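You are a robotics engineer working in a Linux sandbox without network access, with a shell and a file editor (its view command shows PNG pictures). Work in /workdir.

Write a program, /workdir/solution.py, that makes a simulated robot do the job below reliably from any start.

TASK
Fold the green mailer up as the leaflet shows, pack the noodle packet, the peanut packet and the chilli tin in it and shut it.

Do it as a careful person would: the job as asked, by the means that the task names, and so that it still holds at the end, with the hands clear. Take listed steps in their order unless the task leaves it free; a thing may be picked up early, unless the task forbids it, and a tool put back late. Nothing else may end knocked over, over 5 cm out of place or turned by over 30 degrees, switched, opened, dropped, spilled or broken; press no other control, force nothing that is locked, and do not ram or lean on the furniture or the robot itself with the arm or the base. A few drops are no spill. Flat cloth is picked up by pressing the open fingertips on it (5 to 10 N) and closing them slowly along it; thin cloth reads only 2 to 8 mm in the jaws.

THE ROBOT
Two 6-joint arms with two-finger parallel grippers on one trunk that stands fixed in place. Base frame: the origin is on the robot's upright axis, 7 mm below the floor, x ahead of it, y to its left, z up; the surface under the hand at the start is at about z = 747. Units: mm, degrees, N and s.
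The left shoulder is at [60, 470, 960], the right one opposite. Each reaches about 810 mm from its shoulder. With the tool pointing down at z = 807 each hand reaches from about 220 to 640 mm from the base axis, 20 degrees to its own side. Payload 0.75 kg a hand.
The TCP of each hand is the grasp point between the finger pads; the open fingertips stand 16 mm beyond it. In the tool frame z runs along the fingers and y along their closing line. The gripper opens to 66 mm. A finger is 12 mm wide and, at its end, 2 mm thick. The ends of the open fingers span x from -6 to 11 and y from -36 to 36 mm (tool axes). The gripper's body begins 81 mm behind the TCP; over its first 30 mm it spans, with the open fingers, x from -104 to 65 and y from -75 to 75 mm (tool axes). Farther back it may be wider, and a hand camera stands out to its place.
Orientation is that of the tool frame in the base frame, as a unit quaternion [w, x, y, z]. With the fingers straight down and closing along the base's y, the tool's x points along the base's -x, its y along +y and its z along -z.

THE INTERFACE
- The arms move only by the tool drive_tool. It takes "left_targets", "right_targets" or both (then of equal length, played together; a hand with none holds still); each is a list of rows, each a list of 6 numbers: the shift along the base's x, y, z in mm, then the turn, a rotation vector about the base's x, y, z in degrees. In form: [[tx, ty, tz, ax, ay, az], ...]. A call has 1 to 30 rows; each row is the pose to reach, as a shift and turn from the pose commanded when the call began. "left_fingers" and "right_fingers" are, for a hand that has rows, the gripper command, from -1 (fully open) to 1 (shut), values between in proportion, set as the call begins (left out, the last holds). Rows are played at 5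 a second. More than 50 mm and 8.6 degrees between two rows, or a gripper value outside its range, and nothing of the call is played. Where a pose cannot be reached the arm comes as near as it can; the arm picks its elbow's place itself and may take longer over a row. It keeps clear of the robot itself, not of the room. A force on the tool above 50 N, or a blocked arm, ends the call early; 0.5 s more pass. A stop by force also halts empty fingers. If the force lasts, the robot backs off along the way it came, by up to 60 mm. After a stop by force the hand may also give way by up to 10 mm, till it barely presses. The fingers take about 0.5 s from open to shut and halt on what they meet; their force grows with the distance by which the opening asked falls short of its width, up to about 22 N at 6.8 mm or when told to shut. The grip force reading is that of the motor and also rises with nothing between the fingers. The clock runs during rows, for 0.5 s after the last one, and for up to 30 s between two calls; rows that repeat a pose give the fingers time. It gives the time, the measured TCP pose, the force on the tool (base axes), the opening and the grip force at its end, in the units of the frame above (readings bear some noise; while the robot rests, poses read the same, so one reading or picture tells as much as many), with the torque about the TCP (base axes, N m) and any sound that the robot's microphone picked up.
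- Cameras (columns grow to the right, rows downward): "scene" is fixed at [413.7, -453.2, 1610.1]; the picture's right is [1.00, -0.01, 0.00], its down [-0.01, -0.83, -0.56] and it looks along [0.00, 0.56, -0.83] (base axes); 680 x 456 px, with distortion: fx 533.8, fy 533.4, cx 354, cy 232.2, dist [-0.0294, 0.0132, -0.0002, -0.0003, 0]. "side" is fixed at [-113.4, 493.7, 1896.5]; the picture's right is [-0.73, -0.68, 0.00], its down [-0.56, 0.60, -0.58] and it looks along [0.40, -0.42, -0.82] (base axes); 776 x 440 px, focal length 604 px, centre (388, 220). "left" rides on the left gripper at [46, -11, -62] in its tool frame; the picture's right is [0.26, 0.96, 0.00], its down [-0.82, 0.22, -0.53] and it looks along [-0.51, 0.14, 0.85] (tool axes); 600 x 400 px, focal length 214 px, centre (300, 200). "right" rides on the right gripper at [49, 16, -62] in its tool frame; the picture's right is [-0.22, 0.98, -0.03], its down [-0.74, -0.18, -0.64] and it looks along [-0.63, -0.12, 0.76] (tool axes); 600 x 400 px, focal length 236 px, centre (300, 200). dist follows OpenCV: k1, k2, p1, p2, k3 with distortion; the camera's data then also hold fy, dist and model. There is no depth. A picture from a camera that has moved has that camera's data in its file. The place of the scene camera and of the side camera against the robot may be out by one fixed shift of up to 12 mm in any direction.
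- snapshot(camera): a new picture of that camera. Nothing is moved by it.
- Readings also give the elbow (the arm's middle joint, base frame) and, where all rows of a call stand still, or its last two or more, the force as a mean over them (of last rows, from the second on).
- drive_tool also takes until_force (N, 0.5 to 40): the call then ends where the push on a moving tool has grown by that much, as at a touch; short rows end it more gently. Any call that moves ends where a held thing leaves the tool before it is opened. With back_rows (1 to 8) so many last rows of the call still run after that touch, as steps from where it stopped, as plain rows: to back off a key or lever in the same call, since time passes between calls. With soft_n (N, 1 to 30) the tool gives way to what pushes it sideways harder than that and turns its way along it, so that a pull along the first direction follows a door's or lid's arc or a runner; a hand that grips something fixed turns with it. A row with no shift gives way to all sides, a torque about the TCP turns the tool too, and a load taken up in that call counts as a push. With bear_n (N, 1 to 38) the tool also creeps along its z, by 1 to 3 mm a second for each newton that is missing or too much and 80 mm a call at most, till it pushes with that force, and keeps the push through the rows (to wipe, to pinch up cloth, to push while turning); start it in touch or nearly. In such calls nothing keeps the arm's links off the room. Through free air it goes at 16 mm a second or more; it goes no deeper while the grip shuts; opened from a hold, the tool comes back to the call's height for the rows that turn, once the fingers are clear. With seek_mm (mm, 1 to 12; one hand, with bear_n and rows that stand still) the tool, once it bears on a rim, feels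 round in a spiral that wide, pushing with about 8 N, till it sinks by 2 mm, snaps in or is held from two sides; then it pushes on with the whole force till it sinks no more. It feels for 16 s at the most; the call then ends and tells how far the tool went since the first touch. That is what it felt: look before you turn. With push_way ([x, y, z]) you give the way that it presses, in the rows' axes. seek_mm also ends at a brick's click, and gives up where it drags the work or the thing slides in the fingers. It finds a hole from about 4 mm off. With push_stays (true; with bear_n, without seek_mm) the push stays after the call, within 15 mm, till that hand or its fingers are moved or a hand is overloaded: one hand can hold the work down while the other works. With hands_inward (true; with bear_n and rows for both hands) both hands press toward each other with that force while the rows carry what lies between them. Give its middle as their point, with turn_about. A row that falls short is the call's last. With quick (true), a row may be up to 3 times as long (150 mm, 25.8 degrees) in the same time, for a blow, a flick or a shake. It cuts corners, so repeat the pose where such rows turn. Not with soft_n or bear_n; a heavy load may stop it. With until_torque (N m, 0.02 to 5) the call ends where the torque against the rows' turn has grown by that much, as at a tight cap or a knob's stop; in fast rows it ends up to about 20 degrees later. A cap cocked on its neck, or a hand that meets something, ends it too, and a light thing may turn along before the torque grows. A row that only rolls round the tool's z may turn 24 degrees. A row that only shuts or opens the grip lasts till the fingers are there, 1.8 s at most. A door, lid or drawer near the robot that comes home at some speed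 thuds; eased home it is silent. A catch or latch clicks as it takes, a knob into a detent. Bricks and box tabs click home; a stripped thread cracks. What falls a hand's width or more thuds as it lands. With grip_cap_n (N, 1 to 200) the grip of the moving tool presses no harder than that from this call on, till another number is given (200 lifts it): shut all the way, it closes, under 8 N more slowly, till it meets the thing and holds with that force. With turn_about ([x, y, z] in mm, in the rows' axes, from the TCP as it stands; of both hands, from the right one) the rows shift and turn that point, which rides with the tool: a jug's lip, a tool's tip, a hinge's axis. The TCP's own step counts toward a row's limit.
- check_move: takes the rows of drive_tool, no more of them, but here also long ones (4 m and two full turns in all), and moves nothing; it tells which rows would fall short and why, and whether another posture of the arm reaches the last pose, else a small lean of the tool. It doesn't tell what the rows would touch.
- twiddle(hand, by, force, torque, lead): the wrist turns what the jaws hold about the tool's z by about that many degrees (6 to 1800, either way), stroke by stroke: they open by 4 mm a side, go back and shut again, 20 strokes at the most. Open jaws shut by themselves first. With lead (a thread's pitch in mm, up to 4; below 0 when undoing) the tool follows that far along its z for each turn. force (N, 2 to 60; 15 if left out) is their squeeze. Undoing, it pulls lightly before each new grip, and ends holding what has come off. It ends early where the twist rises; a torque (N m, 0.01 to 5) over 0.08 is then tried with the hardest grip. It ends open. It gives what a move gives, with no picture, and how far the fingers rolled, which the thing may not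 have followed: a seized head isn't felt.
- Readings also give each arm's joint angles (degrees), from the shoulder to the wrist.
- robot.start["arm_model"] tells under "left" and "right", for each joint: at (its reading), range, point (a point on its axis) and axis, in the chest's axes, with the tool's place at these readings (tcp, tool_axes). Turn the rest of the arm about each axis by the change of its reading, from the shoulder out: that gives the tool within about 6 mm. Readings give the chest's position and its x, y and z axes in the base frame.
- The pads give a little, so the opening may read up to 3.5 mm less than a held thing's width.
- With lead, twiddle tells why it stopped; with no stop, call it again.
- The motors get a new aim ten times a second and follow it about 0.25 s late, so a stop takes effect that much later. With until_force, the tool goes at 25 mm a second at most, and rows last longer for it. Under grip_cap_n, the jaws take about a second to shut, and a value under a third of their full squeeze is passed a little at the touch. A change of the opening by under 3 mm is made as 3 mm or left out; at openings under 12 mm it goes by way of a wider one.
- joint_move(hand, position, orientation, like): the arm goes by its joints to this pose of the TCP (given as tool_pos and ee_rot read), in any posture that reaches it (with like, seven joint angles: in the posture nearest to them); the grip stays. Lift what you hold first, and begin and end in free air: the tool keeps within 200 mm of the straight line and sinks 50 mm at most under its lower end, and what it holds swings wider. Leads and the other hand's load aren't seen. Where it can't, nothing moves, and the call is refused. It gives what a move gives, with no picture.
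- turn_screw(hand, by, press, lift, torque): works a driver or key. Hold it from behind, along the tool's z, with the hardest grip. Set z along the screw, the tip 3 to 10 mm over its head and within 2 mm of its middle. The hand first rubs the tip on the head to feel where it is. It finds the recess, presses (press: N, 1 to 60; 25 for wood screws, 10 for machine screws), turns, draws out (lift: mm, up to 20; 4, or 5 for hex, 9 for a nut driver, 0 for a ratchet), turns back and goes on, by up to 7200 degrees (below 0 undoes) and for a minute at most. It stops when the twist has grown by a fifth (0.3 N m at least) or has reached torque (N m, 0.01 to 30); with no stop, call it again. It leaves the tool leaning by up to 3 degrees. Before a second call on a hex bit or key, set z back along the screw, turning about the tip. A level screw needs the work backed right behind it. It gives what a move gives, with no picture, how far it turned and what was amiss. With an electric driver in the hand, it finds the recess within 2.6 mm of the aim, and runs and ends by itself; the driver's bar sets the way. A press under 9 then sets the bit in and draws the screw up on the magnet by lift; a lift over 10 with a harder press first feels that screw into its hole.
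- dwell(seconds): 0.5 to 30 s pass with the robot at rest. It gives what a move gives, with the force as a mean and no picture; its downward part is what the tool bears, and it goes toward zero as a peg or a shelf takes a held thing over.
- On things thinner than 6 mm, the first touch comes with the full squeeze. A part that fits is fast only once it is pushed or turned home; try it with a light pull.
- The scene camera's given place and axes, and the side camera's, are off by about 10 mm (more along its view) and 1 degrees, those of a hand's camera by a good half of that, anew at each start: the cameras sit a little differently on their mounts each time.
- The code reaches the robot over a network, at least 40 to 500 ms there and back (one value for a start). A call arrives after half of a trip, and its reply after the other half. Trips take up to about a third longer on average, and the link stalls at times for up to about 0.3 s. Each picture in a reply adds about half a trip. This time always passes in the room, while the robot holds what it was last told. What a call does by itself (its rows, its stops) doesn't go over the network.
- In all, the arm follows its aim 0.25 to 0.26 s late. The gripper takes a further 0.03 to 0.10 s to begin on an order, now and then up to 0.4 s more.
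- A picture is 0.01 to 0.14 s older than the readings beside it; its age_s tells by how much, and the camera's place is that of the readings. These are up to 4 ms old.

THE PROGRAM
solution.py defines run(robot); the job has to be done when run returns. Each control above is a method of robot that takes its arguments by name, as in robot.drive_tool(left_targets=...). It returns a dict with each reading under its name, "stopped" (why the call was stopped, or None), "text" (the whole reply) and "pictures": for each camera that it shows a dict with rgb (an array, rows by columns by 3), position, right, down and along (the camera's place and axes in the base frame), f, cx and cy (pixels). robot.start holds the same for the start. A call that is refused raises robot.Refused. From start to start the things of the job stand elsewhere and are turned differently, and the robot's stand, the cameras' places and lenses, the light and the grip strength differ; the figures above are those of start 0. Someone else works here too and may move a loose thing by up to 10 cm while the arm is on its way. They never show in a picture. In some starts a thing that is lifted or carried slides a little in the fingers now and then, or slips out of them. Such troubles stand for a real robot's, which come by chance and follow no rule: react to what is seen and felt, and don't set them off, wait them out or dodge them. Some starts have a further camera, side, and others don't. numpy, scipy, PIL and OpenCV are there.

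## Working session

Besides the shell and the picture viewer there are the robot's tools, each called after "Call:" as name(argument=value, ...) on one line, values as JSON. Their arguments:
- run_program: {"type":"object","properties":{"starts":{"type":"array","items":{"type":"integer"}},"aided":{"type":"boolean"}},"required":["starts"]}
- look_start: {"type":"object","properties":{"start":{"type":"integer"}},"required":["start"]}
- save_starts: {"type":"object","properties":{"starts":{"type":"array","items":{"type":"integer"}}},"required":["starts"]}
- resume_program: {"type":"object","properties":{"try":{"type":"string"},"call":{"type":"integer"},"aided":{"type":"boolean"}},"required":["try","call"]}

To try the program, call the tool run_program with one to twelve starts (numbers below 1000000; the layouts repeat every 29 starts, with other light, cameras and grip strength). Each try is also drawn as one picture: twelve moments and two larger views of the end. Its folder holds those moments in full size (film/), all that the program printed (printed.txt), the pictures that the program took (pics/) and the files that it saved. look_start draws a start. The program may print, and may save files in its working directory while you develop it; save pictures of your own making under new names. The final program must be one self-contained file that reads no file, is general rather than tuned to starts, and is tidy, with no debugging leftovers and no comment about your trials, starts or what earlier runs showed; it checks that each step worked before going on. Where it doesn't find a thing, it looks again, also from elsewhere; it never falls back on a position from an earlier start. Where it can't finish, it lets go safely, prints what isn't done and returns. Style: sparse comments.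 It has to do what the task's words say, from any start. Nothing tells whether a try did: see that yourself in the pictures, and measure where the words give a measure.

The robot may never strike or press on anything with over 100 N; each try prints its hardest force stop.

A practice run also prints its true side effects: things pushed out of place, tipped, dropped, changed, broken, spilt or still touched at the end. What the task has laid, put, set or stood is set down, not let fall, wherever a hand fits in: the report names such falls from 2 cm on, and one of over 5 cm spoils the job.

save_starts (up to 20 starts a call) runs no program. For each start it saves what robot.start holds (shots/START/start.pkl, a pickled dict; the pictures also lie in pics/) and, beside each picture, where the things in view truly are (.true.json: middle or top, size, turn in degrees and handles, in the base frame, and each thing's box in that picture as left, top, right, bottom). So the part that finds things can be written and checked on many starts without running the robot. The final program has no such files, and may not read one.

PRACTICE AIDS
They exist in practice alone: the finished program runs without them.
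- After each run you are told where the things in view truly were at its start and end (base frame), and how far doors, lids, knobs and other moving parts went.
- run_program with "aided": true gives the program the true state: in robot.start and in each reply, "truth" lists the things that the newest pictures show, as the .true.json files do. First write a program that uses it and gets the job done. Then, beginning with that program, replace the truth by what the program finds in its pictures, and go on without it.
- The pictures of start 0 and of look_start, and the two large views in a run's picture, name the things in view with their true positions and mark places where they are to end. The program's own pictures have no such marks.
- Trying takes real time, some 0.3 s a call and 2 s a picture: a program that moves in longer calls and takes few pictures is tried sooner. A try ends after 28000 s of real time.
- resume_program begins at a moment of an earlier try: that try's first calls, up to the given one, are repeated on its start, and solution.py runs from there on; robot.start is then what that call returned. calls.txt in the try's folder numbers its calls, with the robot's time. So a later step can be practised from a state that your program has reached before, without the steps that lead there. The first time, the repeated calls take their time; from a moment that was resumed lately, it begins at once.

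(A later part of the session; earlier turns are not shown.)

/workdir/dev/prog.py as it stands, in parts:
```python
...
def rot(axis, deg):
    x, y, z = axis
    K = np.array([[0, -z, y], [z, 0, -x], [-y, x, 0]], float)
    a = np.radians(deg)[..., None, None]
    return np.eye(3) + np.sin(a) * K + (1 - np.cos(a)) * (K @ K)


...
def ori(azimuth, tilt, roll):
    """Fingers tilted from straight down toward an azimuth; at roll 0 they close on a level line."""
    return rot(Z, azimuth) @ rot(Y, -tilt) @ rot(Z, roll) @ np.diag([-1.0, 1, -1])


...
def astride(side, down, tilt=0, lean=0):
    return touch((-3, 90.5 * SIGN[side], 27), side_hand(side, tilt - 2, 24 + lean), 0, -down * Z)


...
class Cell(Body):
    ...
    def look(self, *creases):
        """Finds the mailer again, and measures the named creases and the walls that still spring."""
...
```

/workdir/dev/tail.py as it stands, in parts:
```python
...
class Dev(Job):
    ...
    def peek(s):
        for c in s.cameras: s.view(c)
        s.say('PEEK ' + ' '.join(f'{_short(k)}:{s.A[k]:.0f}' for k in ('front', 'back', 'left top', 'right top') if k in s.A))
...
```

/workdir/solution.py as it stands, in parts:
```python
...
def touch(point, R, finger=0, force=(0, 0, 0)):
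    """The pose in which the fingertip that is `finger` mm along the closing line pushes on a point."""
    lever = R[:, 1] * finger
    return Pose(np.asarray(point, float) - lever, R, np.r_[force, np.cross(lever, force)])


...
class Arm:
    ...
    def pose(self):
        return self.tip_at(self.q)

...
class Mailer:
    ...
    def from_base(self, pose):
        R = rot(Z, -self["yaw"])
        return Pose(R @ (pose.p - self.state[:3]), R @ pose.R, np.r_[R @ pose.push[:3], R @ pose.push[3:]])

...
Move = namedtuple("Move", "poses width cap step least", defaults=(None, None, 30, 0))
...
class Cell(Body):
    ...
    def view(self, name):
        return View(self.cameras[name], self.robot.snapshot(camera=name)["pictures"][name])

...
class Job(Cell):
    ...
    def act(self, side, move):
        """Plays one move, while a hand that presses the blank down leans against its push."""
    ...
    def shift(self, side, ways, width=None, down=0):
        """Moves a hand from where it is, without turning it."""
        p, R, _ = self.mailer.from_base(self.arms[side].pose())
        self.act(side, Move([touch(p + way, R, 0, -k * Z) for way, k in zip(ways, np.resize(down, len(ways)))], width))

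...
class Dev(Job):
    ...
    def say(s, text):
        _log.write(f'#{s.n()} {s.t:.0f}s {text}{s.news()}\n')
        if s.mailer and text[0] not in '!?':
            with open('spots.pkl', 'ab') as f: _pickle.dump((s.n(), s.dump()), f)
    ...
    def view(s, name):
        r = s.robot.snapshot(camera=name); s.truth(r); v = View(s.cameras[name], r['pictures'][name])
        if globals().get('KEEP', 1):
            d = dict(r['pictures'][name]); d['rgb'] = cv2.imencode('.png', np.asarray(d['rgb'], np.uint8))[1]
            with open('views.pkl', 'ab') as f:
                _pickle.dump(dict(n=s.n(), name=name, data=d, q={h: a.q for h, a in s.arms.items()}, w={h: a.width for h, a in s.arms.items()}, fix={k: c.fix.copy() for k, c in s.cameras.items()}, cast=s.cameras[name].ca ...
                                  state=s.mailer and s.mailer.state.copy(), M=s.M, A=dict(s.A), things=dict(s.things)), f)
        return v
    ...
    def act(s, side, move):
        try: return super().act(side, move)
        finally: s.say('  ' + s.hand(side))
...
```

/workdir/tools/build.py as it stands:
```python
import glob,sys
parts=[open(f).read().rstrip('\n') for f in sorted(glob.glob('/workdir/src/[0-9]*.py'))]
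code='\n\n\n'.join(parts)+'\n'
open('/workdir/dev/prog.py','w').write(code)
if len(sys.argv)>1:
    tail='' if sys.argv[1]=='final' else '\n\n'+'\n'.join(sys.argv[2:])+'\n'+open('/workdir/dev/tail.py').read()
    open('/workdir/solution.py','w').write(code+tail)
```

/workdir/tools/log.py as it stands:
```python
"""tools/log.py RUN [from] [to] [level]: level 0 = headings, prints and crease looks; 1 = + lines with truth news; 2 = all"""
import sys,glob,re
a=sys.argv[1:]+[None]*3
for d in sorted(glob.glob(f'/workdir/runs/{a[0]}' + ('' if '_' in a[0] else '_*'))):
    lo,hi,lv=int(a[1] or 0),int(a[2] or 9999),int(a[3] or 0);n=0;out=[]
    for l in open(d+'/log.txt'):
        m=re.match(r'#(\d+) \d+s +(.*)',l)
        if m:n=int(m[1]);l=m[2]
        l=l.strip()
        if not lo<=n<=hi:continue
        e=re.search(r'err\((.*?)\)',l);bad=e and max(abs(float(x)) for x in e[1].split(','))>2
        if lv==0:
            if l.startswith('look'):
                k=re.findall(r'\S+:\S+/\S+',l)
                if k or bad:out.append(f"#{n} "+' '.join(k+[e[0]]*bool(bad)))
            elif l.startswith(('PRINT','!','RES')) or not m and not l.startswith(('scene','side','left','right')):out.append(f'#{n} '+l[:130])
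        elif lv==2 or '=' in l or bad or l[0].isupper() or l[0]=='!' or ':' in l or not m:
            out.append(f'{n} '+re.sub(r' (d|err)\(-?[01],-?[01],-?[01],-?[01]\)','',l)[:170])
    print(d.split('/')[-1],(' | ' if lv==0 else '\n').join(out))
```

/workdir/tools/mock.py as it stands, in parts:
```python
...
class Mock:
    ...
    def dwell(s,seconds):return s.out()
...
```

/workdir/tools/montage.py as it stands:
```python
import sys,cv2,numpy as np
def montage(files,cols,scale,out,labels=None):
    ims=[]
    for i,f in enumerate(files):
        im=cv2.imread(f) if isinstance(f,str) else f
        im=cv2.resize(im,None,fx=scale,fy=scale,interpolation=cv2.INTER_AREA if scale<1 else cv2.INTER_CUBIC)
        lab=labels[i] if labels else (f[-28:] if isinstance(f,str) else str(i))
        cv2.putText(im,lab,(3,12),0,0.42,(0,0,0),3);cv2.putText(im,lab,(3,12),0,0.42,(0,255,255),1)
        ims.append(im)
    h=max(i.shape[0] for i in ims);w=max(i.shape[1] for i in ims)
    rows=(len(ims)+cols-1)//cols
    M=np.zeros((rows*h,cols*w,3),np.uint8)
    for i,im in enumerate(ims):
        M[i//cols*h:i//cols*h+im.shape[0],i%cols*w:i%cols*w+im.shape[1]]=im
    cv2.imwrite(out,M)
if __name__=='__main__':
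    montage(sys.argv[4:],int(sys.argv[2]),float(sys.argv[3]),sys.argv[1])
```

```bash
cd /workdir && cat tools/tab.py | head -50; cat tools/views.py; ls runs/111_start12 runs/111_start12/pics; cat shots/12/pics/*scene*.true.json | head -c 3500
```

```text
import sys,glob,pickle;sys.path.insert(0,'/workdir/dev')
from lab import *
n=sys.argv[3] if len(sys.argv)>3 else 'L'
for run in sys.argv[1].split(','):
    S=pickle.load(open(glob.glob(f'/workdir/runs/{run}*/states.pkl')[0],'rb'))
    for k,(st,tr) in S.items():
        if k<int(sys.argv[2]):continue
        M,A=tstate(tr)
        if 'inner'+n not in A:continue
        R,t=panel_frames(A)['inner'+n];sd=1 if n=='L' else -1
        print(run,k,[A.get(x+n) for x in('outer','top','inner','fear','bear')],*[(R@[0,sd*227.2,z]+t)[1:].round(2).tolist() for z in(-1.6,1.6)])
"""access to the pictures and states that a dev run kept"""
import os;os.environ['OMP_NUM_THREADS']=os.environ['OPENBLAS_NUM_THREADS']='1'
import sys,pickle,glob;sys.path[:0]=['/workdir/tools','/workdir/dev']
from prog import *
from montage import montage
np.set_printoptions(precision=1,suppress=True,linewidth=200)
class Mock:
    class Refused(Exception):pass
    def __init__(s,st):s.start=st
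def folder(run):return glob.glob(f'/workdir/runs/{run}'+('' if '_' in run else '_*'))[0]
def records(run):
    out=[]
    with open(folder(run)+'/views.pkl','rb') as f:
        try:
            while 1:out.append(pickle.load(f))
        except EOFError:return out
def unpack(t):
    k,v=t
    return Block(*v) if k=='Block' else Pose(*v) if k=='Pose' else Mailer(v) if k=='Mailer' else {a:unpack(b) for a,b in v.items()} if k=='dict' else v
def job(run,mark=None,cls=Job):
    st,marks=pickle.load(open(folder(run)+'/marks.pkl','rb'));j=cls(Mock(st));d=marks[max(marks) if mark is None else mark][1]
    j.__dict__.update({k:unpack(v) for k,v in d[0].items()})
    for h,a in j.arms.items():a.__dict__.update({k:unpack(v) for k,v in d[1][h].items()})
    for k,c in j.cameras.items():c.fix[:]=d[2][k]['fix'][1];c.cast=d[2][k]['cast'][1];j.first[k].place()
    return j
def view(j,r):
    for h,a in j.arms.items():a.q=r['q'][h];a.width=r['w'][h];a.rest()
    for k,c in j.cameras.items():c.fix[:]=r['fix'][k]
    if r['state'] is not None:j.mailer=Mailer(r['state'])
    return View(j.cameras[r['name']],{**r['data'],'rgb':cv2.imdecode(r['data']['rgb'],1)})
def draw(v,m=None,crop=0,k=1):
    im=cv2.resize(v.rgb[...,::-1].astype(np.uint8),None,fx=k,fy=k)
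    if m is not None:
        R,t=m.frames()
        for i,p in enumerate(PANELS.values()):cv2.polylines(im,[np.round(8*((v.project(p.outline@R[i].T+t[i])+.5)*k-.5)).astype(np.int32)],True,(255,0,255),1,cv2.LINE_AA,3)
        if crop:c=(v.project(m.state[:3]+60*Z)*k).astype(int);im=cv2.copyMakeBorder(im,*[crop*2]*4,0)[c[1]+crop:c[1]+3*crop,c[0]+crop:c[0]+3*crop]
    return im.copy()
if __name__=='__main__':
    j=job(sys.argv[1]);N=[int(a) for a in sys.argv[2:]];rs=[r for r in records(sys.argv[1]) if r['n'] in N]
    montage([draw(view(j,r),j.mailer,170*(r['name'] not in SIGN)) if r['name'] not in SIGN else cv2.resize(draw(view(j,r),j.mailer),(340,227),interpolation=cv2.INTER_AREA) for r in rs],min(4,len(rs)),1,'/workdir/view/a.png',[f"{r['n']} {r['name']}" for r in rs])
runs/111_start12:
calls.txt
film
film.png
log.txt
marks.pkl
printed.txt
solution.py
spots.pkl
{"time_s": 0.0, "things": [{"name": "green mailer", "centre": [331.0, -129.0, 747.0], "size": [186.0, 113.0, 3.0], "yaw": -90.0, "tilt": 0, "foot_top_z": [746.0, 749.0], "box": [382, 173, 471, 241]}, {"name": "noodle packet", "centre": [297.0, 224.0, 764.0], "size": [94.0, 41.0, 19.0], "yaw": 72.0, "tilt": 0, "foot_top_z": [754.0, 773.0], "box": [350, 309, 417, 373]}, {"name": "green mailer inside", "top": [335.0, -129.0, 749.0], "size": [142.0, 86.0], "yaw": -90.0}, {"name": "peanut packet", "centre": [385.0, 182.0, 763.0], "size": [63.0, 42.0, 17.0], "yaw": -5.0, "tilt": 0, "foot_top_z": [754.0, 771.0], "box": [309, 283, 362, 323]}, {"name": "chilli tin", "centre": [452.0, 210.0, 763.0], "size": [46.0, 46.0, 17.0], "yaw": -78.0, "tilt": 0, "foot_top_z": [754.0, 771.0], "box": [267, 288, 300, 320]}, {"name": "green mailer front wall", "centre": [243.0, -129.0, 747.0], "moves": "turns", "axis": [0.0, 1.0, 0.0],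 "pivot": [274.0, -129.0, 747.0], "now": 0.0, "shut_open": [90.0, 0.0], "box": [448, 185, 503, 250]}, {"name": "green mailer back wall", "centre": [419.0, -128.0, 747.0], "moves": "turns", "axis": [0.0, -1.0, 0.0], "pivot": [387.0, -128.0, 747.0], "now": -0.0, "shut_open": [90.0, 0.0], "box": [348, 168, 412, 226]}, {"name": "small goods board", "centre": [379.0, 206.0, 750.0], "size": [141.0, 289.0, 8.0], "yaw": -99.0, "tilt": 0, "foot_top_z": [746.0, 754.0], "box": [223, 260, 446, 399]}, {"name": "green mailer left outer wall", "centre": [330.0, -4.0, 747.0], "moves": "turns", "axis": [1.0, 0.0, 0.0], "pivot": [331.0, -35.0, 747.0], "now": -0.0, "shut_open": [90.0, 0.0], "box": [369, 227, 448, 266]}, {"name": "green mailer left front ear", "centre": [244.0, -14.0, 747.0], "handles": [[248.0, 6.0, 747.0]], "moves": "turns", "axis": [1.0, 0.0, 0.0], "pivot": [242.0, -39.0, 747.0], "now": -0.0, "shut_open": [90.0, 0.0], "box": [442, 240, 484, 266]}, {"name": "green mailer left back ear", "centre": [417.0, -13.0, 747.0], "handles": [[413.0, 6.0, 747.0]], "moves": "turns", "axis": [1.0, 0.0, 0.0], "pivot": [419.0, -38.0, 747.0], "now": 0.0, "shut_open": [90.0, 0.0], "box": [346, 217, 381, 243]}, {"name": "green mailer left wall top", "centre": [330.0, 31.0, 747.0], "moves": "turns", "axis": [1.0, 0.0, 0.0], "pivot": [330.0, 28.0, 747.0], "now": 0.0, "shut_open": [90.0, 0.0], "box": [371, 248, 436, 267]}, {"name": "green mailer right outer wall", "centre": [331.0, -254.0, 747.0], "moves": "turns", "axis": [-1.0, 0.0, 0.0], "pivot": [331.0, -222.0, 747.0], "now": -0.0, "shut_open": [90.0, 0.0], "box": [413, 158, 478, 185]}, {"name": "green mailer right front ear", "centre": [245.0, -244.0, 747.0], "handles": [[248.0, -263.0, 747.0]], "moves": "turns", "axis": [-1.0, 0.0, 0.0],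 "pivot": [242.0, -219.0, 747.0], "now": -0.0, "shut_open": [90.0, 0.0], "box": [472, 173, 503, 191]}, {"name": "green mailer right back ear", "centre": [418.0, -243.0, 747.0], "handles": [[414.0, -263.0, 747.0]], "moves": "turns", "axis": [-1.0, 0.0, 0.0], "pivot": [420.0, -218.0, 747.0], "now": 0.0, "shut_open": [90.0, 0.0], "box": [383, 157, 418, 174]}, {"name": "green mailer left inner wall", "centre": [330.0, 66.0, 747.0], "handles": [[330.0, 89.0, 747.0]], "moves": "turns", "axis": [1.0, 0.0, 0.0], "pivot": [330.0, 35.0, 747.0], "now": 0.0, "shut_open": [90.0, 0.0], "box": [359, 250, 435, 292]}]}ls: cannot access 'runs/111_start12/pics': No such file or directory
```

```bash
cd /workdir && tail -c 1500 runs/111_start12/calls.txt; grep -n "def TRY" -A14 runs/112_start12/solution.py | head -40
cat > dev/t.py <<'E'
def res(j,k):
    j.view('scene');j.say(f"RES {k} "+' '.join('%.1f'%j.A[n] for n in ('front','back','left outer','left top','left inner')))
def TRY(j):
    r=j.robot.dwell(seconds=0.5);j.say('GRIP %s %s'%(r['left_grip_force'],r['left_width']))
    for cap in (8,4):
        p,R,_=j.mailer.from_base(j.arms['left'].pose())
        j.act('left',Move([touch(p,R,0,-2*Z)]*4,0,cap));res(j,cap)
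    for w in (13,17,22,28):
        j.shift('left',[0*Z]*4,w,0);res(j,w)
E
python3 tools/build.py dev "RESUME=('111',5,339)" "$(cat dev/t.py)"
```

```text
 s drive_tool
274 409.9 s drive_tool
275 411.1 s drive_tool
276 412.2 s drive_tool
277 412.3 s snapshot
278 412.5 s snapshot
279 412.6 s snapshot
280 412.8 s snapshot
281 414.4 s drive_tool
282 415.8 s drive_tool
283 417.9 s drive_tool
284 419.3 s drive_tool
285 420.5 s drive_tool
286 421.6 s drive_tool
287 422.9 s drive_tool
288 424.0 s drive_tool
289 424.1 s snapshot
290 424.3 s snapshot
291 424.4 s snapshot
292 424.6 s snapshot
293 426.3 s drive_tool
294 427.6 s drive_tool
295 429.6 s drive_tool
296 431.0 s drive_tool
297 432.2 s drive_tool
298 433.4 s drive_tool
299 434.6 s drive_tool
300 435.8 s drive_tool
301 435.9 s snapshot
302 436.0 s snapshot
303 436.2 s snapshot
304 436.3 s snapshot
305 437.8 s drive_tool
306 439.1 s drive_tool
307 440.5 s drive_tool
308 440.6 s snapshot
309 440.8 s snapshot
310 440.9 s snapshot
311 441.1 s snapshot
312 442.4 s drive_tool
313 443.8 s drive_tool
314 445.1 s drive_tool
315 446.5 s drive_tool
316 447.9 s drive_tool
317 450.3 s drive_tool
318 452.5 s drive_tool
319 454.7 s drive_tool
320 456.5 s drive_tool
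321 458.7 s drive_tool
322 460.5 s drive_tool
323 463.2 s drive_tool
324 465.0 s drive_tool
325 467.4 s drive_tool
326 469.2 s drive_tool
327 471.4 s drive_tool
328 473.2 s drive_tool
329 475.4 s drive_tool
330 477.6 s drive_tool
331 479.4 s drive_tool
332 481.5 s drive_tool
333 483.3 s drive_tool
334 485.5 s drive_tool
335 487.3 s drive_tool
336 489.5 s drive_tool
337 491.3 s drive_tool
338 493.7 s drive_tool
339 495.5 s drive_tool
1517:def TRY(j):
1518-    side='left'
1519-    def res(t): j.say(f'RES {t} '+' '.join('%.1f'%j.A[k] for k in ('front','back','left outer','left top','left inner')))
1520-    j.act(side, Move([astride(side, 0)]*8, 24)); res(24)
1521-    j.take(j.robot.dwell(seconds=8)); j.peek(); res(24)
1522-    j.shift(side,[30*Z,58*Z]); res('up')
1523-    R=rot(V,-20)@ori(-90,0,0)
1524-    j.act(side, Move([touch((-3,89.5,85),R)]*3,0)); j.look(); res('over')
1525-    j.act(side, Move([touch((-3,89.5,z),R) for z in (80,72,69,67)])); res('on')
1526-    for F in (8,14,20,26,32,38):
1527-        j.act(side, Move([touch((-3,89.5,66),R,0,-F*Z)]*4)); res(F)
1528-        if j.clicks>1: break
1529-
1530-import glob as _glob, pickle as _pickle, time as _time, traceback as _tb, sys as _sys
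1531-np.set_printoptions(precision=0, suppress=True, linewidth=200)
```

Call:
resume_program(try="111_start12", call=339, aided=true)

```text
start 12: the program ran to its end; ended at 506 s after 13 calls; force stops 0; side effects: the hand isn't clear of kit box; picture: runs/113_start12/film.png
truly, at the start (base frame, mm): green mailer middle [331.0, -129.0, 747.0], turned -90.0 degrees; noodle packet middle [297.0, 224.0, 764.0], turned 72.0 degrees; green mailer inside top [335.0, -129.0, 749.0], turned -90.0 degrees; peanut packet middle [385.0, 182.0, 763.0], turned -5.0 degrees; chilli tin middle [452.0, 210.0, 763.0], turned -78.0 degrees; green mailer front wall middle [243.0, -129.0, 747.0], turned to 0.0 degrees (shut 90.0, open 0.0); green mailer back wall middle [419.0, -128.0, 747.0], turned to -0.0 degrees (shut 90.0, open 0.0); small goods board middle [379.0, 206.0, 750.0], turned -99.0 degrees; green mailer left outer wall middle [330.0, -4.0, 747.0], turned to -0.0 degrees (shut 90.0, open 0.0); green mailer left front ear middle [244.0, -14.0, 747.0], turned to -0.0 degrees (shut 90.0, open 0.0); green mailer left back ear middle [417.0, -13.0, 747.0], turned to 0.0 degrees (shut 90.0, open 0.0); green mailer left wall top middle [330.0, 31.0, 747.0], turned to 0.0 degrees (shut 90.0, open 0.0); green mailer right outer wall middle [331.0, -254.0, 747.0], turned to -0.0 degrees (shut 90.0, open 0.0); green mailer right front ear middle [245.0, -244.0, 747.0], turned to -0.0 degrees (shut 90.0, open 0.0); green mailer right back ear middle [418.0, -243.0, 747.0], turned to 0.0 degrees (shut 90.0, open 0.0); green mailer left inner wall middle [330.0, 66.0, 747.0], turned to 0.0 degrees (shut 90.0, open 0.0)
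truly, at the end (base frame, mm): green mailer middle [414.0, -61.0, 747.0], turned -101.0 degrees; noodle packet middle [297.0, 224.0, 764.0], turned 72.0 degrees; green mailer inside top [418.0, -62.0, 749.0], turned -101.0 degrees; peanut packet middle [385.0, 182.0, 763.0], turned -5.0 degrees; chilli tin middle [452.0, 210.0, 763.0], turned -78.0 degrees; green mailer left outer wall middle [432.0, 30.0, 779.0], turned to 89.7 degrees (shut 90.0, open 0.0); green mailer left inner wall middle [431.0, 23.0, 781.0], turned to 103.2 degrees (shut 90.0, open 0.0); green mailer left front ear middle [397.0, 34.0, 780.0], turned to 89.5 degrees (shut 90.0, open 0.0); green mailer left wall top middle [431.0, 27.0, 811.0], turned to 75.9 degrees (shut 90.0, open 0.0); green mailer left back ear middle [465.0, 21.0, 780.0], turned to 89.5 degrees (shut 90.0, open 0.0); green mailer right lid wing middle [456.0, -177.0, 866.0], turned to 6.5 degrees (shut 90.0, open 0.0); green mailer right back ear middle [429.0, -163.0, 780.0], turned to 74.0 degrees (shut 90.0, open 0.0); green mailer right front ear middle [356.0, -155.0, 780.0], turned to 59.1 degrees (shut 90.0, open 0.0); green mailer lid middle [479.0, -74.0, 865.0], turned to -0.4 degrees (shut 90.0, open 0.0); green mailer front wall middle [355.0, -50.0, 779.0], turned to 83.4 degrees (shut 90.0, open 0.0); green mailer back wall middle [472.0, -73.0, 779.0], turned to 85.3 degrees (shut 90.0, open 0.0)
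truly, parts that move: green mailer front wall turns from 90 (shut) to 0 (open) degrees: 0 at the start, 0 to 84.1 on the way, 83.4 at the end; green mailer back wall turns from 90 (shut) to 0 (open) degrees: -0 at the start, -0 to 85.4 on the way, 85.3 at the end; green mailer left outer wall turns from 90 (shut) to 0 (open) degrees: -0 at the start, -0 to 90.3 on the way, 89.7 at the end; green mailer left front ear turns from 90 (shut) to 0 (open) degrees: -0 at the start, -0 to 89.8 on the way, 89.5 at the end; green mailer left back ear turns from 90 (shut) to 0 (open) degrees: 0 at the start, 0 to 89.8 on the way, 89.5 at the end; green mailer left wall top turns from 90 (shut) to 0 (open) degrees: 0 at the start, 0 to 76 on the way, 75.9 at the end; green mailer right outer wall turns from 90 (shut) to 0 (open) degrees: -0 at the start, -0 to 1 on the way, 0.5 at the end; green mailer right front ear turns from 90 (shut) to 0 (open) degrees: -0 at the start, -0 to 59.1 on the way, 59.1 at the end
marks 0:0 1:48 2:97 3:150 4:209 5:339 6:352 sim 506 real 17
```

```bash
cd /workdir && python3 tools/log.py 113 0 9999 2 | tail -40
```

```text
113_start12 339 STEP 5 locking the left side
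340 GRIP 32.0 8.1
341 l(-8,93,11) e(0,0,-3) L(-3,2,-1) w9 Ltop=76
342 RES 8 83.5 85.4 90.0 75.9 104.4
343 l(-7,93,11) e(1,-1,0) L(-3,2,-2) w9
344 RES 4 83.4 85.4 89.9 76.0 104.3
345 l(-7,93,11) e(1,1,0) L(1,-1,-3) w13 Linner=103
346 RES 13 83.4 85.4 89.7 75.9 103.2
347 l(-5,93,12) e(1,0,1) L(0,0,-3) w17
348 RES 17 83.4 85.4 89.7 75.9 103.2
349 l(-4,92,13) e(1,-1,1) L(-1,0,-1) w22
350 RES 22 83.4 85.3 89.7 75.9 103.2
351 l(-3,93,14) e(1,0,0) L(1,-1,-3) w28
352 RES 28 83.4 85.3 89.7 75.9 103.2
352 PRINT marks 0:0 1:48 2:97 3:150 4:209 5:339 6:352 sim 506 real 17
```

```bash
cd /workdir && cat > dev/t.py <<'E'
def res(j,k):
    j.view('scene');j.say(f"RES {k} "+' '.join('%.1f'%j.A[n] for n in ('front','back','left outer','left top','left inner')))
def TRY(j):
    side='left';j.clicks=0
    j.shift(side,[30*Z,70*Z]); res(j,'up')
    R=rot(V,-20)@ori(-90,0,0)
    j.act(side, Move([touch((-3,89.5,85),R)]*3,0)); j.look(); res(j,'over')
    j.act(side, Move([touch((-3,89.5,z),R) for z in (80,72,69,67)])); res(j,'on')
    for F in (5,10,15,20,25,30,35):
        j.act(side, Move([touch((-3,89.5,66),R,0,-F*Z)]*4)); res(j,F)
        if j.clicks>1: break
    j.peek()
E
python3 tools/build.py dev "RESUME=('113',5,352)" "$(cat dev/t.py)"
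```

```text
(no output)
```

Call:
resume_program(try="113_start12", call=352, aided=true)

```text
start 12: the program ran to its end; ended at 512 s after 5 calls; force stops 0; side effects: none; picture: runs/114_start12/film.png
truly, at the start (base frame, mm): green mailer middle [331.0, -129.0, 747.0], turned -90.0 degrees; noodle packet middle [297.0, 224.0, 764.0], turned 72.0 degrees; green mailer inside top [335.0, -129.0, 749.0], turned -90.0 degrees; peanut packet middle [385.0, 182.0, 763.0], turned -5.0 degrees; chilli tin middle [452.0, 210.0, 763.0], turned -78.0 degrees; green mailer front wall middle [243.0, -129.0, 747.0], turned to 0.0 degrees (shut 90.0, open 0.0); green mailer back wall middle [419.0, -128.0, 747.0], turned to -0.0 degrees (shut 90.0, open 0.0); small goods board middle [379.0, 206.0, 750.0], turned -99.0 degrees; green mailer left outer wall middle [330.0, -4.0, 747.0], turned to -0.0 degrees (shut 90.0, open 0.0); green mailer left front ear middle [244.0, -14.0, 747.0], turned to -0.0 degrees (shut 90.0, open 0.0); green mailer left back ear middle [417.0, -13.0, 747.0], turned to 0.0 degrees (shut 90.0, open 0.0); green mailer left wall top middle [330.0, 31.0, 747.0], turned to 0.0 degrees (shut 90.0, open 0.0); green mailer right outer wall middle [331.0, -254.0, 747.0], turned to -0.0 degrees (shut 90.0, open 0.0); green mailer right front ear middle [245.0, -244.0, 747.0], turned to -0.0 degrees (shut 90.0, open 0.0); green mailer right back ear middle [418.0, -243.0, 747.0], turned to 0.0 degrees (shut 90.0, open 0.0); green mailer left inner wall middle [330.0, 66.0, 747.0], turned to 0.0 degrees (shut 90.0, open 0.0)
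truly, at the end (base frame, mm): green mailer middle [414.0, -61.0, 747.0], turned -101.0 degrees; noodle packet middle [297.0, 224.0, 764.0], turned 72.0 degrees; green mailer inside top [418.0, -62.0, 749.0], turned -101.0 degrees; peanut packet middle [385.0, 182.0, 763.0], turned -5.0 degrees; chilli tin middle [452.0, 210.0, 763.0], turned -78.0 degrees; green mailer left wall top middle [431.0, 27.0, 811.0], turned to 75.9 degrees (shut 90.0, open 0.0); green mailer left inner wall middle [431.0, 23.0, 781.0], turned to 103.2 degrees (shut 90.0, open 0.0); green mailer left outer wall middle [432.0, 30.0, 779.0], turned to 89.7 degrees (shut 90.0, open 0.0); green mailer right lid wing middle [456.0, -177.0, 866.0], turned to 6.5 degrees (shut 90.0, open 0.0); green mailer left front ear middle [397.0, 34.0, 780.0], turned to 89.5 degrees (shut 90.0, open 0.0); green mailer right back ear middle [429.0, -163.0, 780.0], turned to 74.0 degrees (shut 90.0, open 0.0); green mailer left lid wing middle [500.0, 29.0, 865.0], turned to -1.1 degrees (shut 90.0, open 0.0); green mailer left back ear middle [465.0, 21.0, 780.0], turned to 89.5 degrees (shut 90.0, open 0.0); green mailer right front ear middle [356.0, -155.0, 780.0], turned to 59.1 degrees (shut 90.0, open 0.0); green mailer lid middle [479.0, -74.0, 865.0], turned to -0.4 degrees (shut 90.0, open 0.0); green mailer right outer wall middle [390.0, -184.0, 748.0], turned to 0.5 degrees (shut 90.0, open 0.0)
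truly, parts that move: green mailer front wall turns from 90 (shut) to 0 (open) degrees: 0 at the start, 0 to 83.5 on the way, 83.4 at the end; green mailer back wall turns from 90 (shut) to 0 (open) degrees: -0 at the start, -0 to 85.3 on the way, 85.3 at the end; green mailer left outer wall turns from 90 (shut) to 0 (open) degrees: -0 at the start, -0 to 90.3 on the way, 89.7 at the end; green mailer left front ear turns from 90 (shut) to 0 (open) degrees: -0 at the start, -0 to 89.8 on the way, 89.5 at the end; green mailer left back ear turns from 90 (shut) to 0 (open) degrees: 0 at the start, 0 to 89.8 on the way, 89.5 at the end; green mailer left wall top turns from 90 (shut) to 0 (open) degrees: 0 at the start, 0 to 76 on the way, 75.9 at the end; green mailer right outer wall turns from 90 (shut) to 0 (open) degrees: -0 at the start, -0 to 0.7 on the way, 0.5 at the end; green mailer right front ear turns from 90 (shut) to 0 (open) degrees: -0 at the start, -0 to 59.1 on the way, 59.1 at the end
STUCK step 5: the mailer does not look as it should
marks 0:0 1:48 2:97 3:150 4:209 5:352 sim 512 real 6
```

```bash
cd /workdir && python3 tools/log.py 114 0 9999 2 | tail -40
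```

```text
114_start12 352 STEP 5 locking the left side
353 l(-4,92,81) e(-1,0,-2) L(-5,4,5) w28
354 RES up 83.4 85.3 89.7 75.9 103.2
355 l(-3,89,86) e(0,0,1) L(3,-2,-2) w0
355 PRINT STUCK step 5: the mailer does not look as it should
355 PRINT marks 0:0 1:48 2:97 3:150 4:209 5:352 sim 512 real 6
```

```bash
cd /workdir && sed -i "s/    side='left';j.clicks=0/    side='left';j.clicks=0;j.mailer.fold(side,{'top':78,'inner':102});j.mailer['front']=j.mailer['back']=85/" dev/t.py && python3 tools/build.py dev "RESUME=('113',5,352)" "$(cat dev/t.py)"
```

```text
(no output)
```

Call:
resume_program(try="113_start12", call=352, aided=true)

```text
start 12: the program ran to its end; ended at 516 s after 14 calls; force stops 0; side effects: kit box left roll is still touched; picture: runs/115_start12/film.png
truly, at the start (base frame, mm): green mailer middle [331.0, -129.0, 747.0], turned -90.0 degrees; noodle packet middle [297.0, 224.0, 764.0], turned 72.0 degrees; green mailer inside top [335.0, -129.0, 749.0], turned -90.0 degrees; peanut packet middle [385.0, 182.0, 763.0], turned -5.0 degrees; chilli tin middle [452.0, 210.0, 763.0], turned -78.0 degrees; green mailer front wall middle [243.0, -129.0, 747.0], turned to 0.0 degrees (shut 90.0, open 0.0); green mailer back wall middle [419.0, -128.0, 747.0], turned to -0.0 degrees (shut 90.0, open 0.0); small goods board middle [379.0, 206.0, 750.0], turned -99.0 degrees; green mailer left outer wall middle [330.0, -4.0, 747.0], turned to -0.0 degrees (shut 90.0, open 0.0); green mailer left front ear middle [244.0, -14.0, 747.0], turned to -0.0 degrees (shut 90.0, open 0.0); green mailer left back ear middle [417.0, -13.0, 747.0], turned to 0.0 degrees (shut 90.0, open 0.0); green mailer left wall top middle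 [330.0, 31.0, 747.0], turned to 0.0 degrees (shut 90.0, open 0.0); green mailer right outer wall middle [331.0, -254.0, 747.0], turned to -0.0 degrees (shut 90.0, open 0.0); green mailer right front ear middle [245.0, -244.0, 747.0], turned to -0.0 degrees (shut 90.0, open 0.0); green mailer right back ear middle [418.0, -243.0, 747.0], turned to 0.0 degrees (shut 90.0, open 0.0); green mailer left inner wall middle [330.0, 66.0, 747.0], turned to 0.0 degrees (shut 90.0, open 0.0)
truly, at the end (base frame, mm): green mailer middle [414.0, -61.0, 747.0], turned -101.0 degrees; noodle packet middle [297.0, 224.0, 764.0], turned 72.0 degrees; green mailer inside top [418.0, -62.0, 749.0], turned -101.0 degrees; peanut packet middle [385.0, 182.0, 763.0], turned -5.0 degrees; chilli tin middle [452.0, 210.0, 763.0], turned -78.0 degrees; green mailer left wall top middle [431.0, 27.0, 811.0], turned to 81.3 degrees (shut 90.0, open 0.0); green mailer left inner wall middle [431.0, 23.0, 781.0], turned to 98.0 degrees (shut 90.0, open 0.0); green mailer left outer wall middle [432.0, 30.0, 779.0], turned to 89.9 degrees (shut 90.0, open 0.0); green mailer left front ear middle [399.0, 33.0, 779.0], turned to 89.5 degrees (shut 90.0, open 0.0); green mailer left back ear middle [463.0, 21.0, 779.0], turned to 89.5 degrees (shut 90.0, open 0.0); green mailer right lid wing middle [452.0, -176.0, 866.0], turned to 6.5 degrees (shut 90.0, open 0.0); green mailer right back ear middle [428.0, -163.0, 779.0], turned to 74.0 degrees (shut 90.0, open 0.0); green mailer left lid wing middle [495.0, 30.0, 866.0], turned to -1.1 degrees (shut 90.0, open 0.0); green mailer right front ear middle [358.0, -155.0, 779.0], turned to 59.1 degrees (shut 90.0, open 0.0); green mailer lid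 middle [474.0, -73.0, 865.0], turned to -0.4 degrees (shut 90.0, open 0.0); green mailer right outer wall middle [390.0, -184.0, 748.0], turned to 0.5 degrees (shut 90.0, open 0.0)
truly, parts that move: green mailer front wall turns from 90 (shut) to 0 (open) degrees: 0 at the start, 0 to 83.4 on the way, 83.4 at the end; green mailer back wall turns from 90 (shut) to 0 (open) degrees: -0 at the start, -0 to 85.3 on the way, 85.3 at the end; green mailer left outer wall turns from 90 (shut) to 0 (open) degrees: -0 at the start, -0 to 89.9 on the way, 89.9 at the end; green mailer left front ear turns from 90 (shut) to 0 (open) degrees: -0 at the start, -0 to 89.5 on the way, 89.5 at the end; green mailer left back ear turns from 90 (shut) to 0 (open) degrees: 0 at the start, 0 to 89.5 on the way, 89.5 at the end; green mailer left wall top turns from 90 (shut) to 0 (open) degrees: 0 at the start, 0 to 81.3 on the way, 81.3 at the end; green mailer right outer wall turns from 90 (shut) to 0 (open) degrees: -0 at the start, -0 to 0.5 on the way, 0.5 at the end; green mailer right front ear turns from 90 (shut) to 0 (open) degrees: -0 at the start, -0 to 59.1 on the way, 59.1 at the end
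marks 0:0 1:48 2:97 3:150 4:209 5:352 6:366 sim 515 real 13
```

```bash
cd /workdir && python3 tools/log.py 115 0 9999 2 | tail -40
```

```text
115_start12 352 STEP 5 locking the left side
353 l(-4,93,81) e(-1,0,-2) L(-5,4,5) w28
354 RES up 83.4 85.3 89.7 75.9 103.2
355 l(-4,89,86) e(-1,0,1) L(1,0,-1) w0
357 look (418,-60,748,-11) d(-1,3,0,1)
358 RES over 83.4 85.3 89.7 75.9 103.2
359 l(-2,91,68) e(1,1,1) L(-1,1,-1) w0
360 RES on 83.4 85.3 89.7 75.9 103.2
361 ! click, click  Ltop=81 Linner=98
361 l(-3,91,66) e(0,1,0) L(-2,2,-4) w0
362 RES 5 83.4 85.3 89.8 81.3 98.0
366 PEEK front:83 back:85 Ltop:81 Rtop:0
366 PRINT marks 0:0 1:48 2:97 3:150 4:209 5:352 6:366 sim 515 real 13
```

```bash
cd /workdir && for r in 109 110; do sed -n '/^def TRY/,/^import glob/p' runs/${r}_start12/solution.py | head -20; done; python3 tools/log.py 108 0 9999 1 | cut -c1-110| tail -42; python3 tools/log.py 109 0 9999 1 | cut -c1-110 | head -24
```

```text
def TRY(j):
    side='left'
    j.shift('right',[0*Z]*3,31,14); j.peek()
    for m in finish_roll(side)[:-1]: j.act(side, m)
    j.peek()
    for w, cap in ((16,None),(12,None),(0,6),(0,10),(0,None)):
        j.act(side, Move([astride(side, 0)]*8, w, cap))
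        j.act(side, Move([astride(side, d) for d in (3,6,9,12,12,12)]))
        if j.clicks>1: break

import glob as _glob, pickle as _pickle, time as _time, traceback as _tb, sys as _sys
def TRY(j):
    side='left'
    j.act(side, roll_over(side, [92], 18)); undraw(j); j.peek()
    for m in finish_roll(side)[:-1]: j.act(side, m); j.say('RES '+' '.join('%.1f'%j.A[k] for k in ('front','back','left top','left inner')))
    for w, cap in ((16,None),(12,None),(0,6),(0,10),(0,None)):
        j.act(side, Move([astride(side, 0)]*8, w, cap))
        if not w: j.act(side, Move([astride(side, d) for d in (2,4,6,6,6,3)]))
        j.say('RES '+' '.join('%.1f'%j.A[k] for k in ('front','back','left top','left inner')))
        if j.clicks>1: break

import glob as _glob, pickle as _pickle, time as _time, traceback as _tb, sys as _sys
274 ROLL [-0.0, -0.2, 1.0]
275 r(-7,-65,57) e(0,-1,-2) L(1,3,-28) w31 M=416,-64,749,-12,1 front=83 Louter=92 Lbe=98 Ltop=52
275 ROLL [-0.0, -0.0, 2.2]
276 r(-3,-67,54) e(4,-2,-2) L(-2,0,-26) w24 M=416,-65,751,-13,2 front=91 Lfe=90 Lbe=96 Ltop=57 Rfe=51 Rbe=73
276 ROLL [0.6, -0.0, 1.6]
280 PEEK front:91 back:75 Ltop:57 Rtop:0
281 r(-2,-66,58) e(1,1,4) L(1,1,-1) w24 M=416,-66,747,-12,0 Ltop=54 Rfe=58 Linner=16
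284 r(3,-62,62) e(-5,-1,-3) L(7,12,-29) w65 back=79
284 ROLL [-1.0, 0.4, -2.1]
285 r(-3,-62,59) e(-6,0,-3) L(3,4,-29) w54 front=88 back=89
285 ROLL [-0.8, 0.1, 0.3]
286 r(-4,-62,58) e(-1,0,-1) L(1,2,-30) w41 front=92
286 ROLL [-0.2, -0.2, 1.3]
287 ROLL [-0.5, -0.2, 1.5]
288 ROLL [-0.4, -0.4, 1.8]
292 PEEK front:92 back:91 Ltop:54 Rtop:0
295 r(2,-60,65) e(-3,-2,-6) L(-1,-2,2) w66 front=89
296 r(-3,-61,60) e(-5,-1,-5) L(5,9,-29) w66 front=86 Rbe=75
296 ROLL [-1.0, 0.5, -0.4]
297 r(-3,-61,60) e(0,0,-0) L(0,1,-30) w55 front=91 back=91 Lwing=-3
297 ROLL [0.0, -0.4, 0.8]
298 r(-3,-62,58) e(0,-1,-2) L(1,2,-24) w42 lid=-3
298 ROLL [-0.1, 0.3, -0.7]
299 ROLL [-0.2, -0.1, 2.6]
300 ROLL [-0.4, -0.4, 1.5]
304 PEEK front:92 back:91 Ltop:54 Rtop:0
305 l(12,71,49) e(5,1,6) L(-1,0,-2) w63 Ltop=68 Linner=22
307 l(20,73,60) e(16,-3,29) L(0,-1,-13) w42 M=416,-68,747,-13,0
308 l(0,77,26) e(-2,-3,-1) L(0,1,-1) w31 Ltop=71 Rfe=60 Linner=82
309 l(-1,83,22) e(-2,-1,-2) L(-2,2,0) w22 back=89 Linner=97
313 PEEK front:91 back:89 Ltop:70 Rtop:0
314 l(-5,86,29) e(-2,-4,2) L(-3,3,3) w16 Louter=90 Linner=103
315 l(-10,87,18) e(-7,-3,-9) L(-3,4,-2) w17 Linner=106
316 l(-5,86,26) e(-2,-5,-1) L(-2,3,1) w13 Ltop=68
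317 l(-9,88,18) e(-6,-3,-9) L(1,1,-4) w13 Linner=111
318 l(-7,87,22) e(-4,-4,-5) L(-1,2,1) w9 M=418,-68,749,-13,1 Linner=113
319 l(-9,88,18) e(-6,-3,-9) L(-1,2,-6) w9 M=417,-67,747,-12,0
320 l(-8,88,22) e(-5,-3,-5) L(0,2,4) w8 M=417,-67,749,-13,1
321 l(-9,88,18) e(-6,-2,-9) L(-2,3,-5) w9 M=417,-67,747,-13,0
322 l(-8,88,22) e(-5,-3,-5) L(4,-2,-1) w9 M=418,-67,749,-13,1 Ltop=66
323 l(-9,88,18) e(-6,-2,-9) L(-3,3,-3) w9 M=417,-66,747,-12,0
323 PRINT marks 0:0 1:48 2:97 3:150 4:209 5:270 6:323 sim 465 real 117
109_start12 304 STEP 5 locking the left side
305 r(-5,-62,55) e(2,-1,-1) L(0,1,-14) w30 Lbe=90
309 PEEK front:92 back:91 Ltop:55 Rtop:0
310 l(12,71,50) e(5,1,7) L(6,-5,-7) w63 M=416,-68,747,-12,0 Ltop=67 Linner=22
311 l(13,69,49) e(6,-3,12) L(2,-2,-2) w54 Ltop=70 Linner=30
312 l(1,73,29) e(-3,-3,-1) L(1,0,-2) w42 M=416,-70,747,-13,0 Louter=86 Rfe=60 Linner=69 lid=-1
313 l(0,78,26) e(-2,-2,-1) L(0,0,-2) w33 Ltop=73 Linner=81
314 l(-3,81,22) e(-3,-3,-1) L(1,0,-1) w23 Louter=89 Linner=91
318 PEEK front:91 back:90 Ltop:75 Rtop:0
319 l(-7,84,29) e(-4,-7,2) L(0,2,-0) w16 M=415,-68,748,-12,0 Linner=97
320 l(-9,90,13) e(-6,-1,-14) L(-4,4,-1) w16 back=88 Ltop=70 Linner=110
321 l(-2,89,28) e(1,-2,1) L(-2,2,0) w13 M=413,-64,748,-10,0
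322 l(-15,93,4) e(-12,2,-23) L(-1,2,0) w13 M=410,-61,747,-8,0 Rfe=57
323 l(-7,89,20) e(-4,-2,-7) L(0,1,4) w9 M=413,-64,756,-10,5 Router=5 Rfe=68
324 l(-14,92,5) e(-11,1,-22) L(-2,3,3) w9 M=410,-61,748,-8,0 Router=1 Rfe=51
325 l(-7,90,20) e(-4,-1,-7) L(-3,3,3) w9 M=413,-63,755,-10,5 Router=5 Rfe=60
326 l(-14,93,5) e(-11,2,-22) L(-4,5,4) w9 M=410,-60,748,-8,0 Router=1 Rfe=45
327 l(-6,91,20) e(-3,0,-7) L(-1,1,3) w9 M=414,-62,756,-11,5 Router=5 Rfe=53
328 l(-13,94,5) e(-10,3,-22) L(-1,2,3) w9 M=411,-59,748,-9,0 Router=1 Rfe=36
328 PRINT marks 0:0 1:48 2:97 3:150 4:209 5:304 6:328 sim 468 real 66
```

```bash
cd /workdir && cat > dev/t.py <<'E'
def res(j,k):
    j.view('scene');j.say(f"RES {k} "+' '.join('%.1f'%j.A[n] for n in ('front','back','left outer','left top','left inner')))
def TRY(j):
    side='left';j.clicks=0
    j.act(side, Move([astride(side, 4, t) for t in (-2,-4,-5,-5)])); res(j,'tilt')
    for F in (8,12,16,20):
        j.act(side, Move([astride(side, F, -5)]*4)); res(j,F)
        if j.clicks>1: break
E
python3 tools/build.py dev "RESUME=('110',5,324)" "$(cat dev/t.py)"
```

```text
(no output)
```

Call:
resume_program(try="110_start12", call=324, aided=true)

```text
start 12: the program ran to its end; ended at 473 s after 10 calls; force stops 0; side effects: kit box left side is still touched; kit box left inner is still touched; picture: runs/116_start12/film.png
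truly, at the start (base frame, mm): green mailer middle [331.0, -129.0, 747.0], turned -90.0 degrees; noodle packet middle [297.0, 224.0, 764.0], turned 72.0 degrees; green mailer inside top [335.0, -129.0, 749.0], turned -90.0 degrees; peanut packet middle [385.0, 182.0, 763.0], turned -5.0 degrees; chilli tin middle [452.0, 210.0, 763.0], turned -78.0 degrees; green mailer front wall middle [243.0, -129.0, 747.0], turned to 0.0 degrees (shut 90.0, open 0.0); green mailer back wall middle [419.0, -128.0, 747.0], turned to -0.0 degrees (shut 90.0, open 0.0); small goods board middle [379.0, 206.0, 750.0], turned -99.0 degrees; green mailer left outer wall middle [330.0, -4.0, 747.0], turned to -0.0 degrees (shut 90.0, open 0.0); green mailer left front ear middle [244.0, -14.0, 747.0], turned to -0.0 degrees (shut 90.0, open 0.0); green mailer left back ear middle [417.0, -13.0, 747.0], turned to 0.0 degrees (shut 90.0, open 0.0); green mailer left wall top middle [330.0, 31.0, 747.0], turned to 0.0 degrees (shut 90.0, open 0.0); green mailer right outer wall middle [331.0, -254.0, 747.0], turned to -0.0 degrees (shut 90.0, open 0.0); green mailer right front ear middle [245.0, -244.0, 747.0], turned to -0.0 degrees (shut 90.0, open 0.0); green mailer right back ear middle [418.0, -243.0, 747.0], turned to 0.0 degrees (shut 90.0, open 0.0); green mailer left inner wall middle [330.0, 66.0, 747.0], turned to 0.0 degrees (shut 90.0, open 0.0)
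truly, at the end (base frame, mm): green mailer middle [414.0, -64.0, 747.0], turned -101.0 degrees; noodle packet middle [297.0, 224.0, 764.0], turned 72.0 degrees; green mailer inside top [418.0, -64.0, 749.0], turned -101.0 degrees; peanut packet middle [385.0, 182.0, 763.0], turned -5.0 degrees; chilli tin middle [452.0, 210.0, 763.0], turned -78.0 degrees; green mailer left inner wall middle [430.0, 21.0, 781.0], turned to 100.8 degrees (shut 90.0, open 0.0); green mailer left outer wall middle [431.0, 28.0, 779.0], turned to 90.3 degrees (shut 90.0, open 0.0); green mailer left wall top middle [431.0, 24.0, 811.0], turned to 79.6 degrees (shut 90.0, open 0.0); green mailer left front ear middle [397.0, 31.0, 780.0], turned to 89.9 degrees (shut 90.0, open 0.0); green mailer left back ear middle [464.0, 18.0, 779.0], turned to 89.9 degrees (shut 90.0, open 0.0); green mailer right lid wing middle [456.0, -179.0, 866.0], turned to 6.5 degrees (shut 90.0, open 0.0); green mailer right back ear middle [430.0, -165.0, 779.0], turned to 74.0 degrees (shut 90.0, open 0.0); green mailer right front ear middle [357.0, -157.0, 780.0], turned to 59.1 degrees (shut 90.0, open 0.0); green mailer lid middle [479.0, -76.0, 865.0], turned to -0.4 degrees (shut 90.0, open 0.0); green mailer front wall middle [355.0, -52.0, 779.0], turned to 84.1 degrees (shut 90.0, open 0.0); green mailer back wall middle [472.0, -75.0, 779.0], turned to 85.6 degrees (shut 90.0, open 0.0)
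truly, parts that move: green mailer front wall turns from 90 (shut) to 0 (open) degrees: 0 at the start, 0 to 84.1 on the way, 84.1 at the end; green mailer back wall turns from 90 (shut) to 0 (open) degrees: -0 at the start, -0 to 85.6 on the way, 85.6 at the end; green mailer left outer wall turns from 90 (shut) to 0 (open) degrees: -0 at the start, -0 to 90.4 on the way, 90.3 at the end; green mailer left front ear turns from 90 (shut) to 0 (open) degrees: -0 at the start, -0 to 90 on the way, 89.9 at the end; green mailer left back ear turns from 90 (shut) to 0 (open) degrees: 0 at the start, 0 to 90 on the way, 89.9 at the end; green mailer left wall top turns from 90 (shut) to 0 (open) degrees: 0 at the start, 0 to 79.6 on the way, 79.6 at the end; green mailer right outer wall turns from 90 (shut) to 0 (open) degrees: -0 at the start, -0 to -0 on the way, -0 at the end; green mailer right front ear turns from 90 (shut) to 0 (open) degrees: -0 at the start, -0 to 59.1 on the way, 59.1 at the end
marks 0:0 1:48 2:97 3:150 4:209 5:324 6:334 sim 473 real 17
```

```bash
cd /workdir && python3 tools/log.py 116 0 9999 2 | tail -40
```

```text
116_start12 324 STEP 5 locking the left side
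325 l(-2,90,29) e(1,0,2) L(2,-2,-7) w9
326 RES tilt 84.1 85.6 90.4 70.9 109.1
327 l(-2,91,29) e(1,0,2) L(2,-1,-11) w9
328 RES 8 84.1 85.6 90.4 71.6 108.5
329 l(-2,91,27) e(1,0,0) L(1,-1,-14) w9 Ltop=73 Linner=107
330 RES 12 84.1 85.6 90.4 73.6 106.6
331 l(-3,91,22) e(0,0,-5) L(-4,3,-14) w9 Ltop=77 Linner=104
332 RES 16 84.1 85.6 90.3 76.9 103.4
333 ! click, click  Ltop=80 Linner=101
333 l(-4,91,17) e(-1,0,-10) L(-9,7,-11) w9
334 RES 20 84.1 85.6 90.3 79.6 100.8
334 PRINT marks 0:0 1:48 2:97 3:150 4:209 5:324 6:334 sim 473 real 17
```

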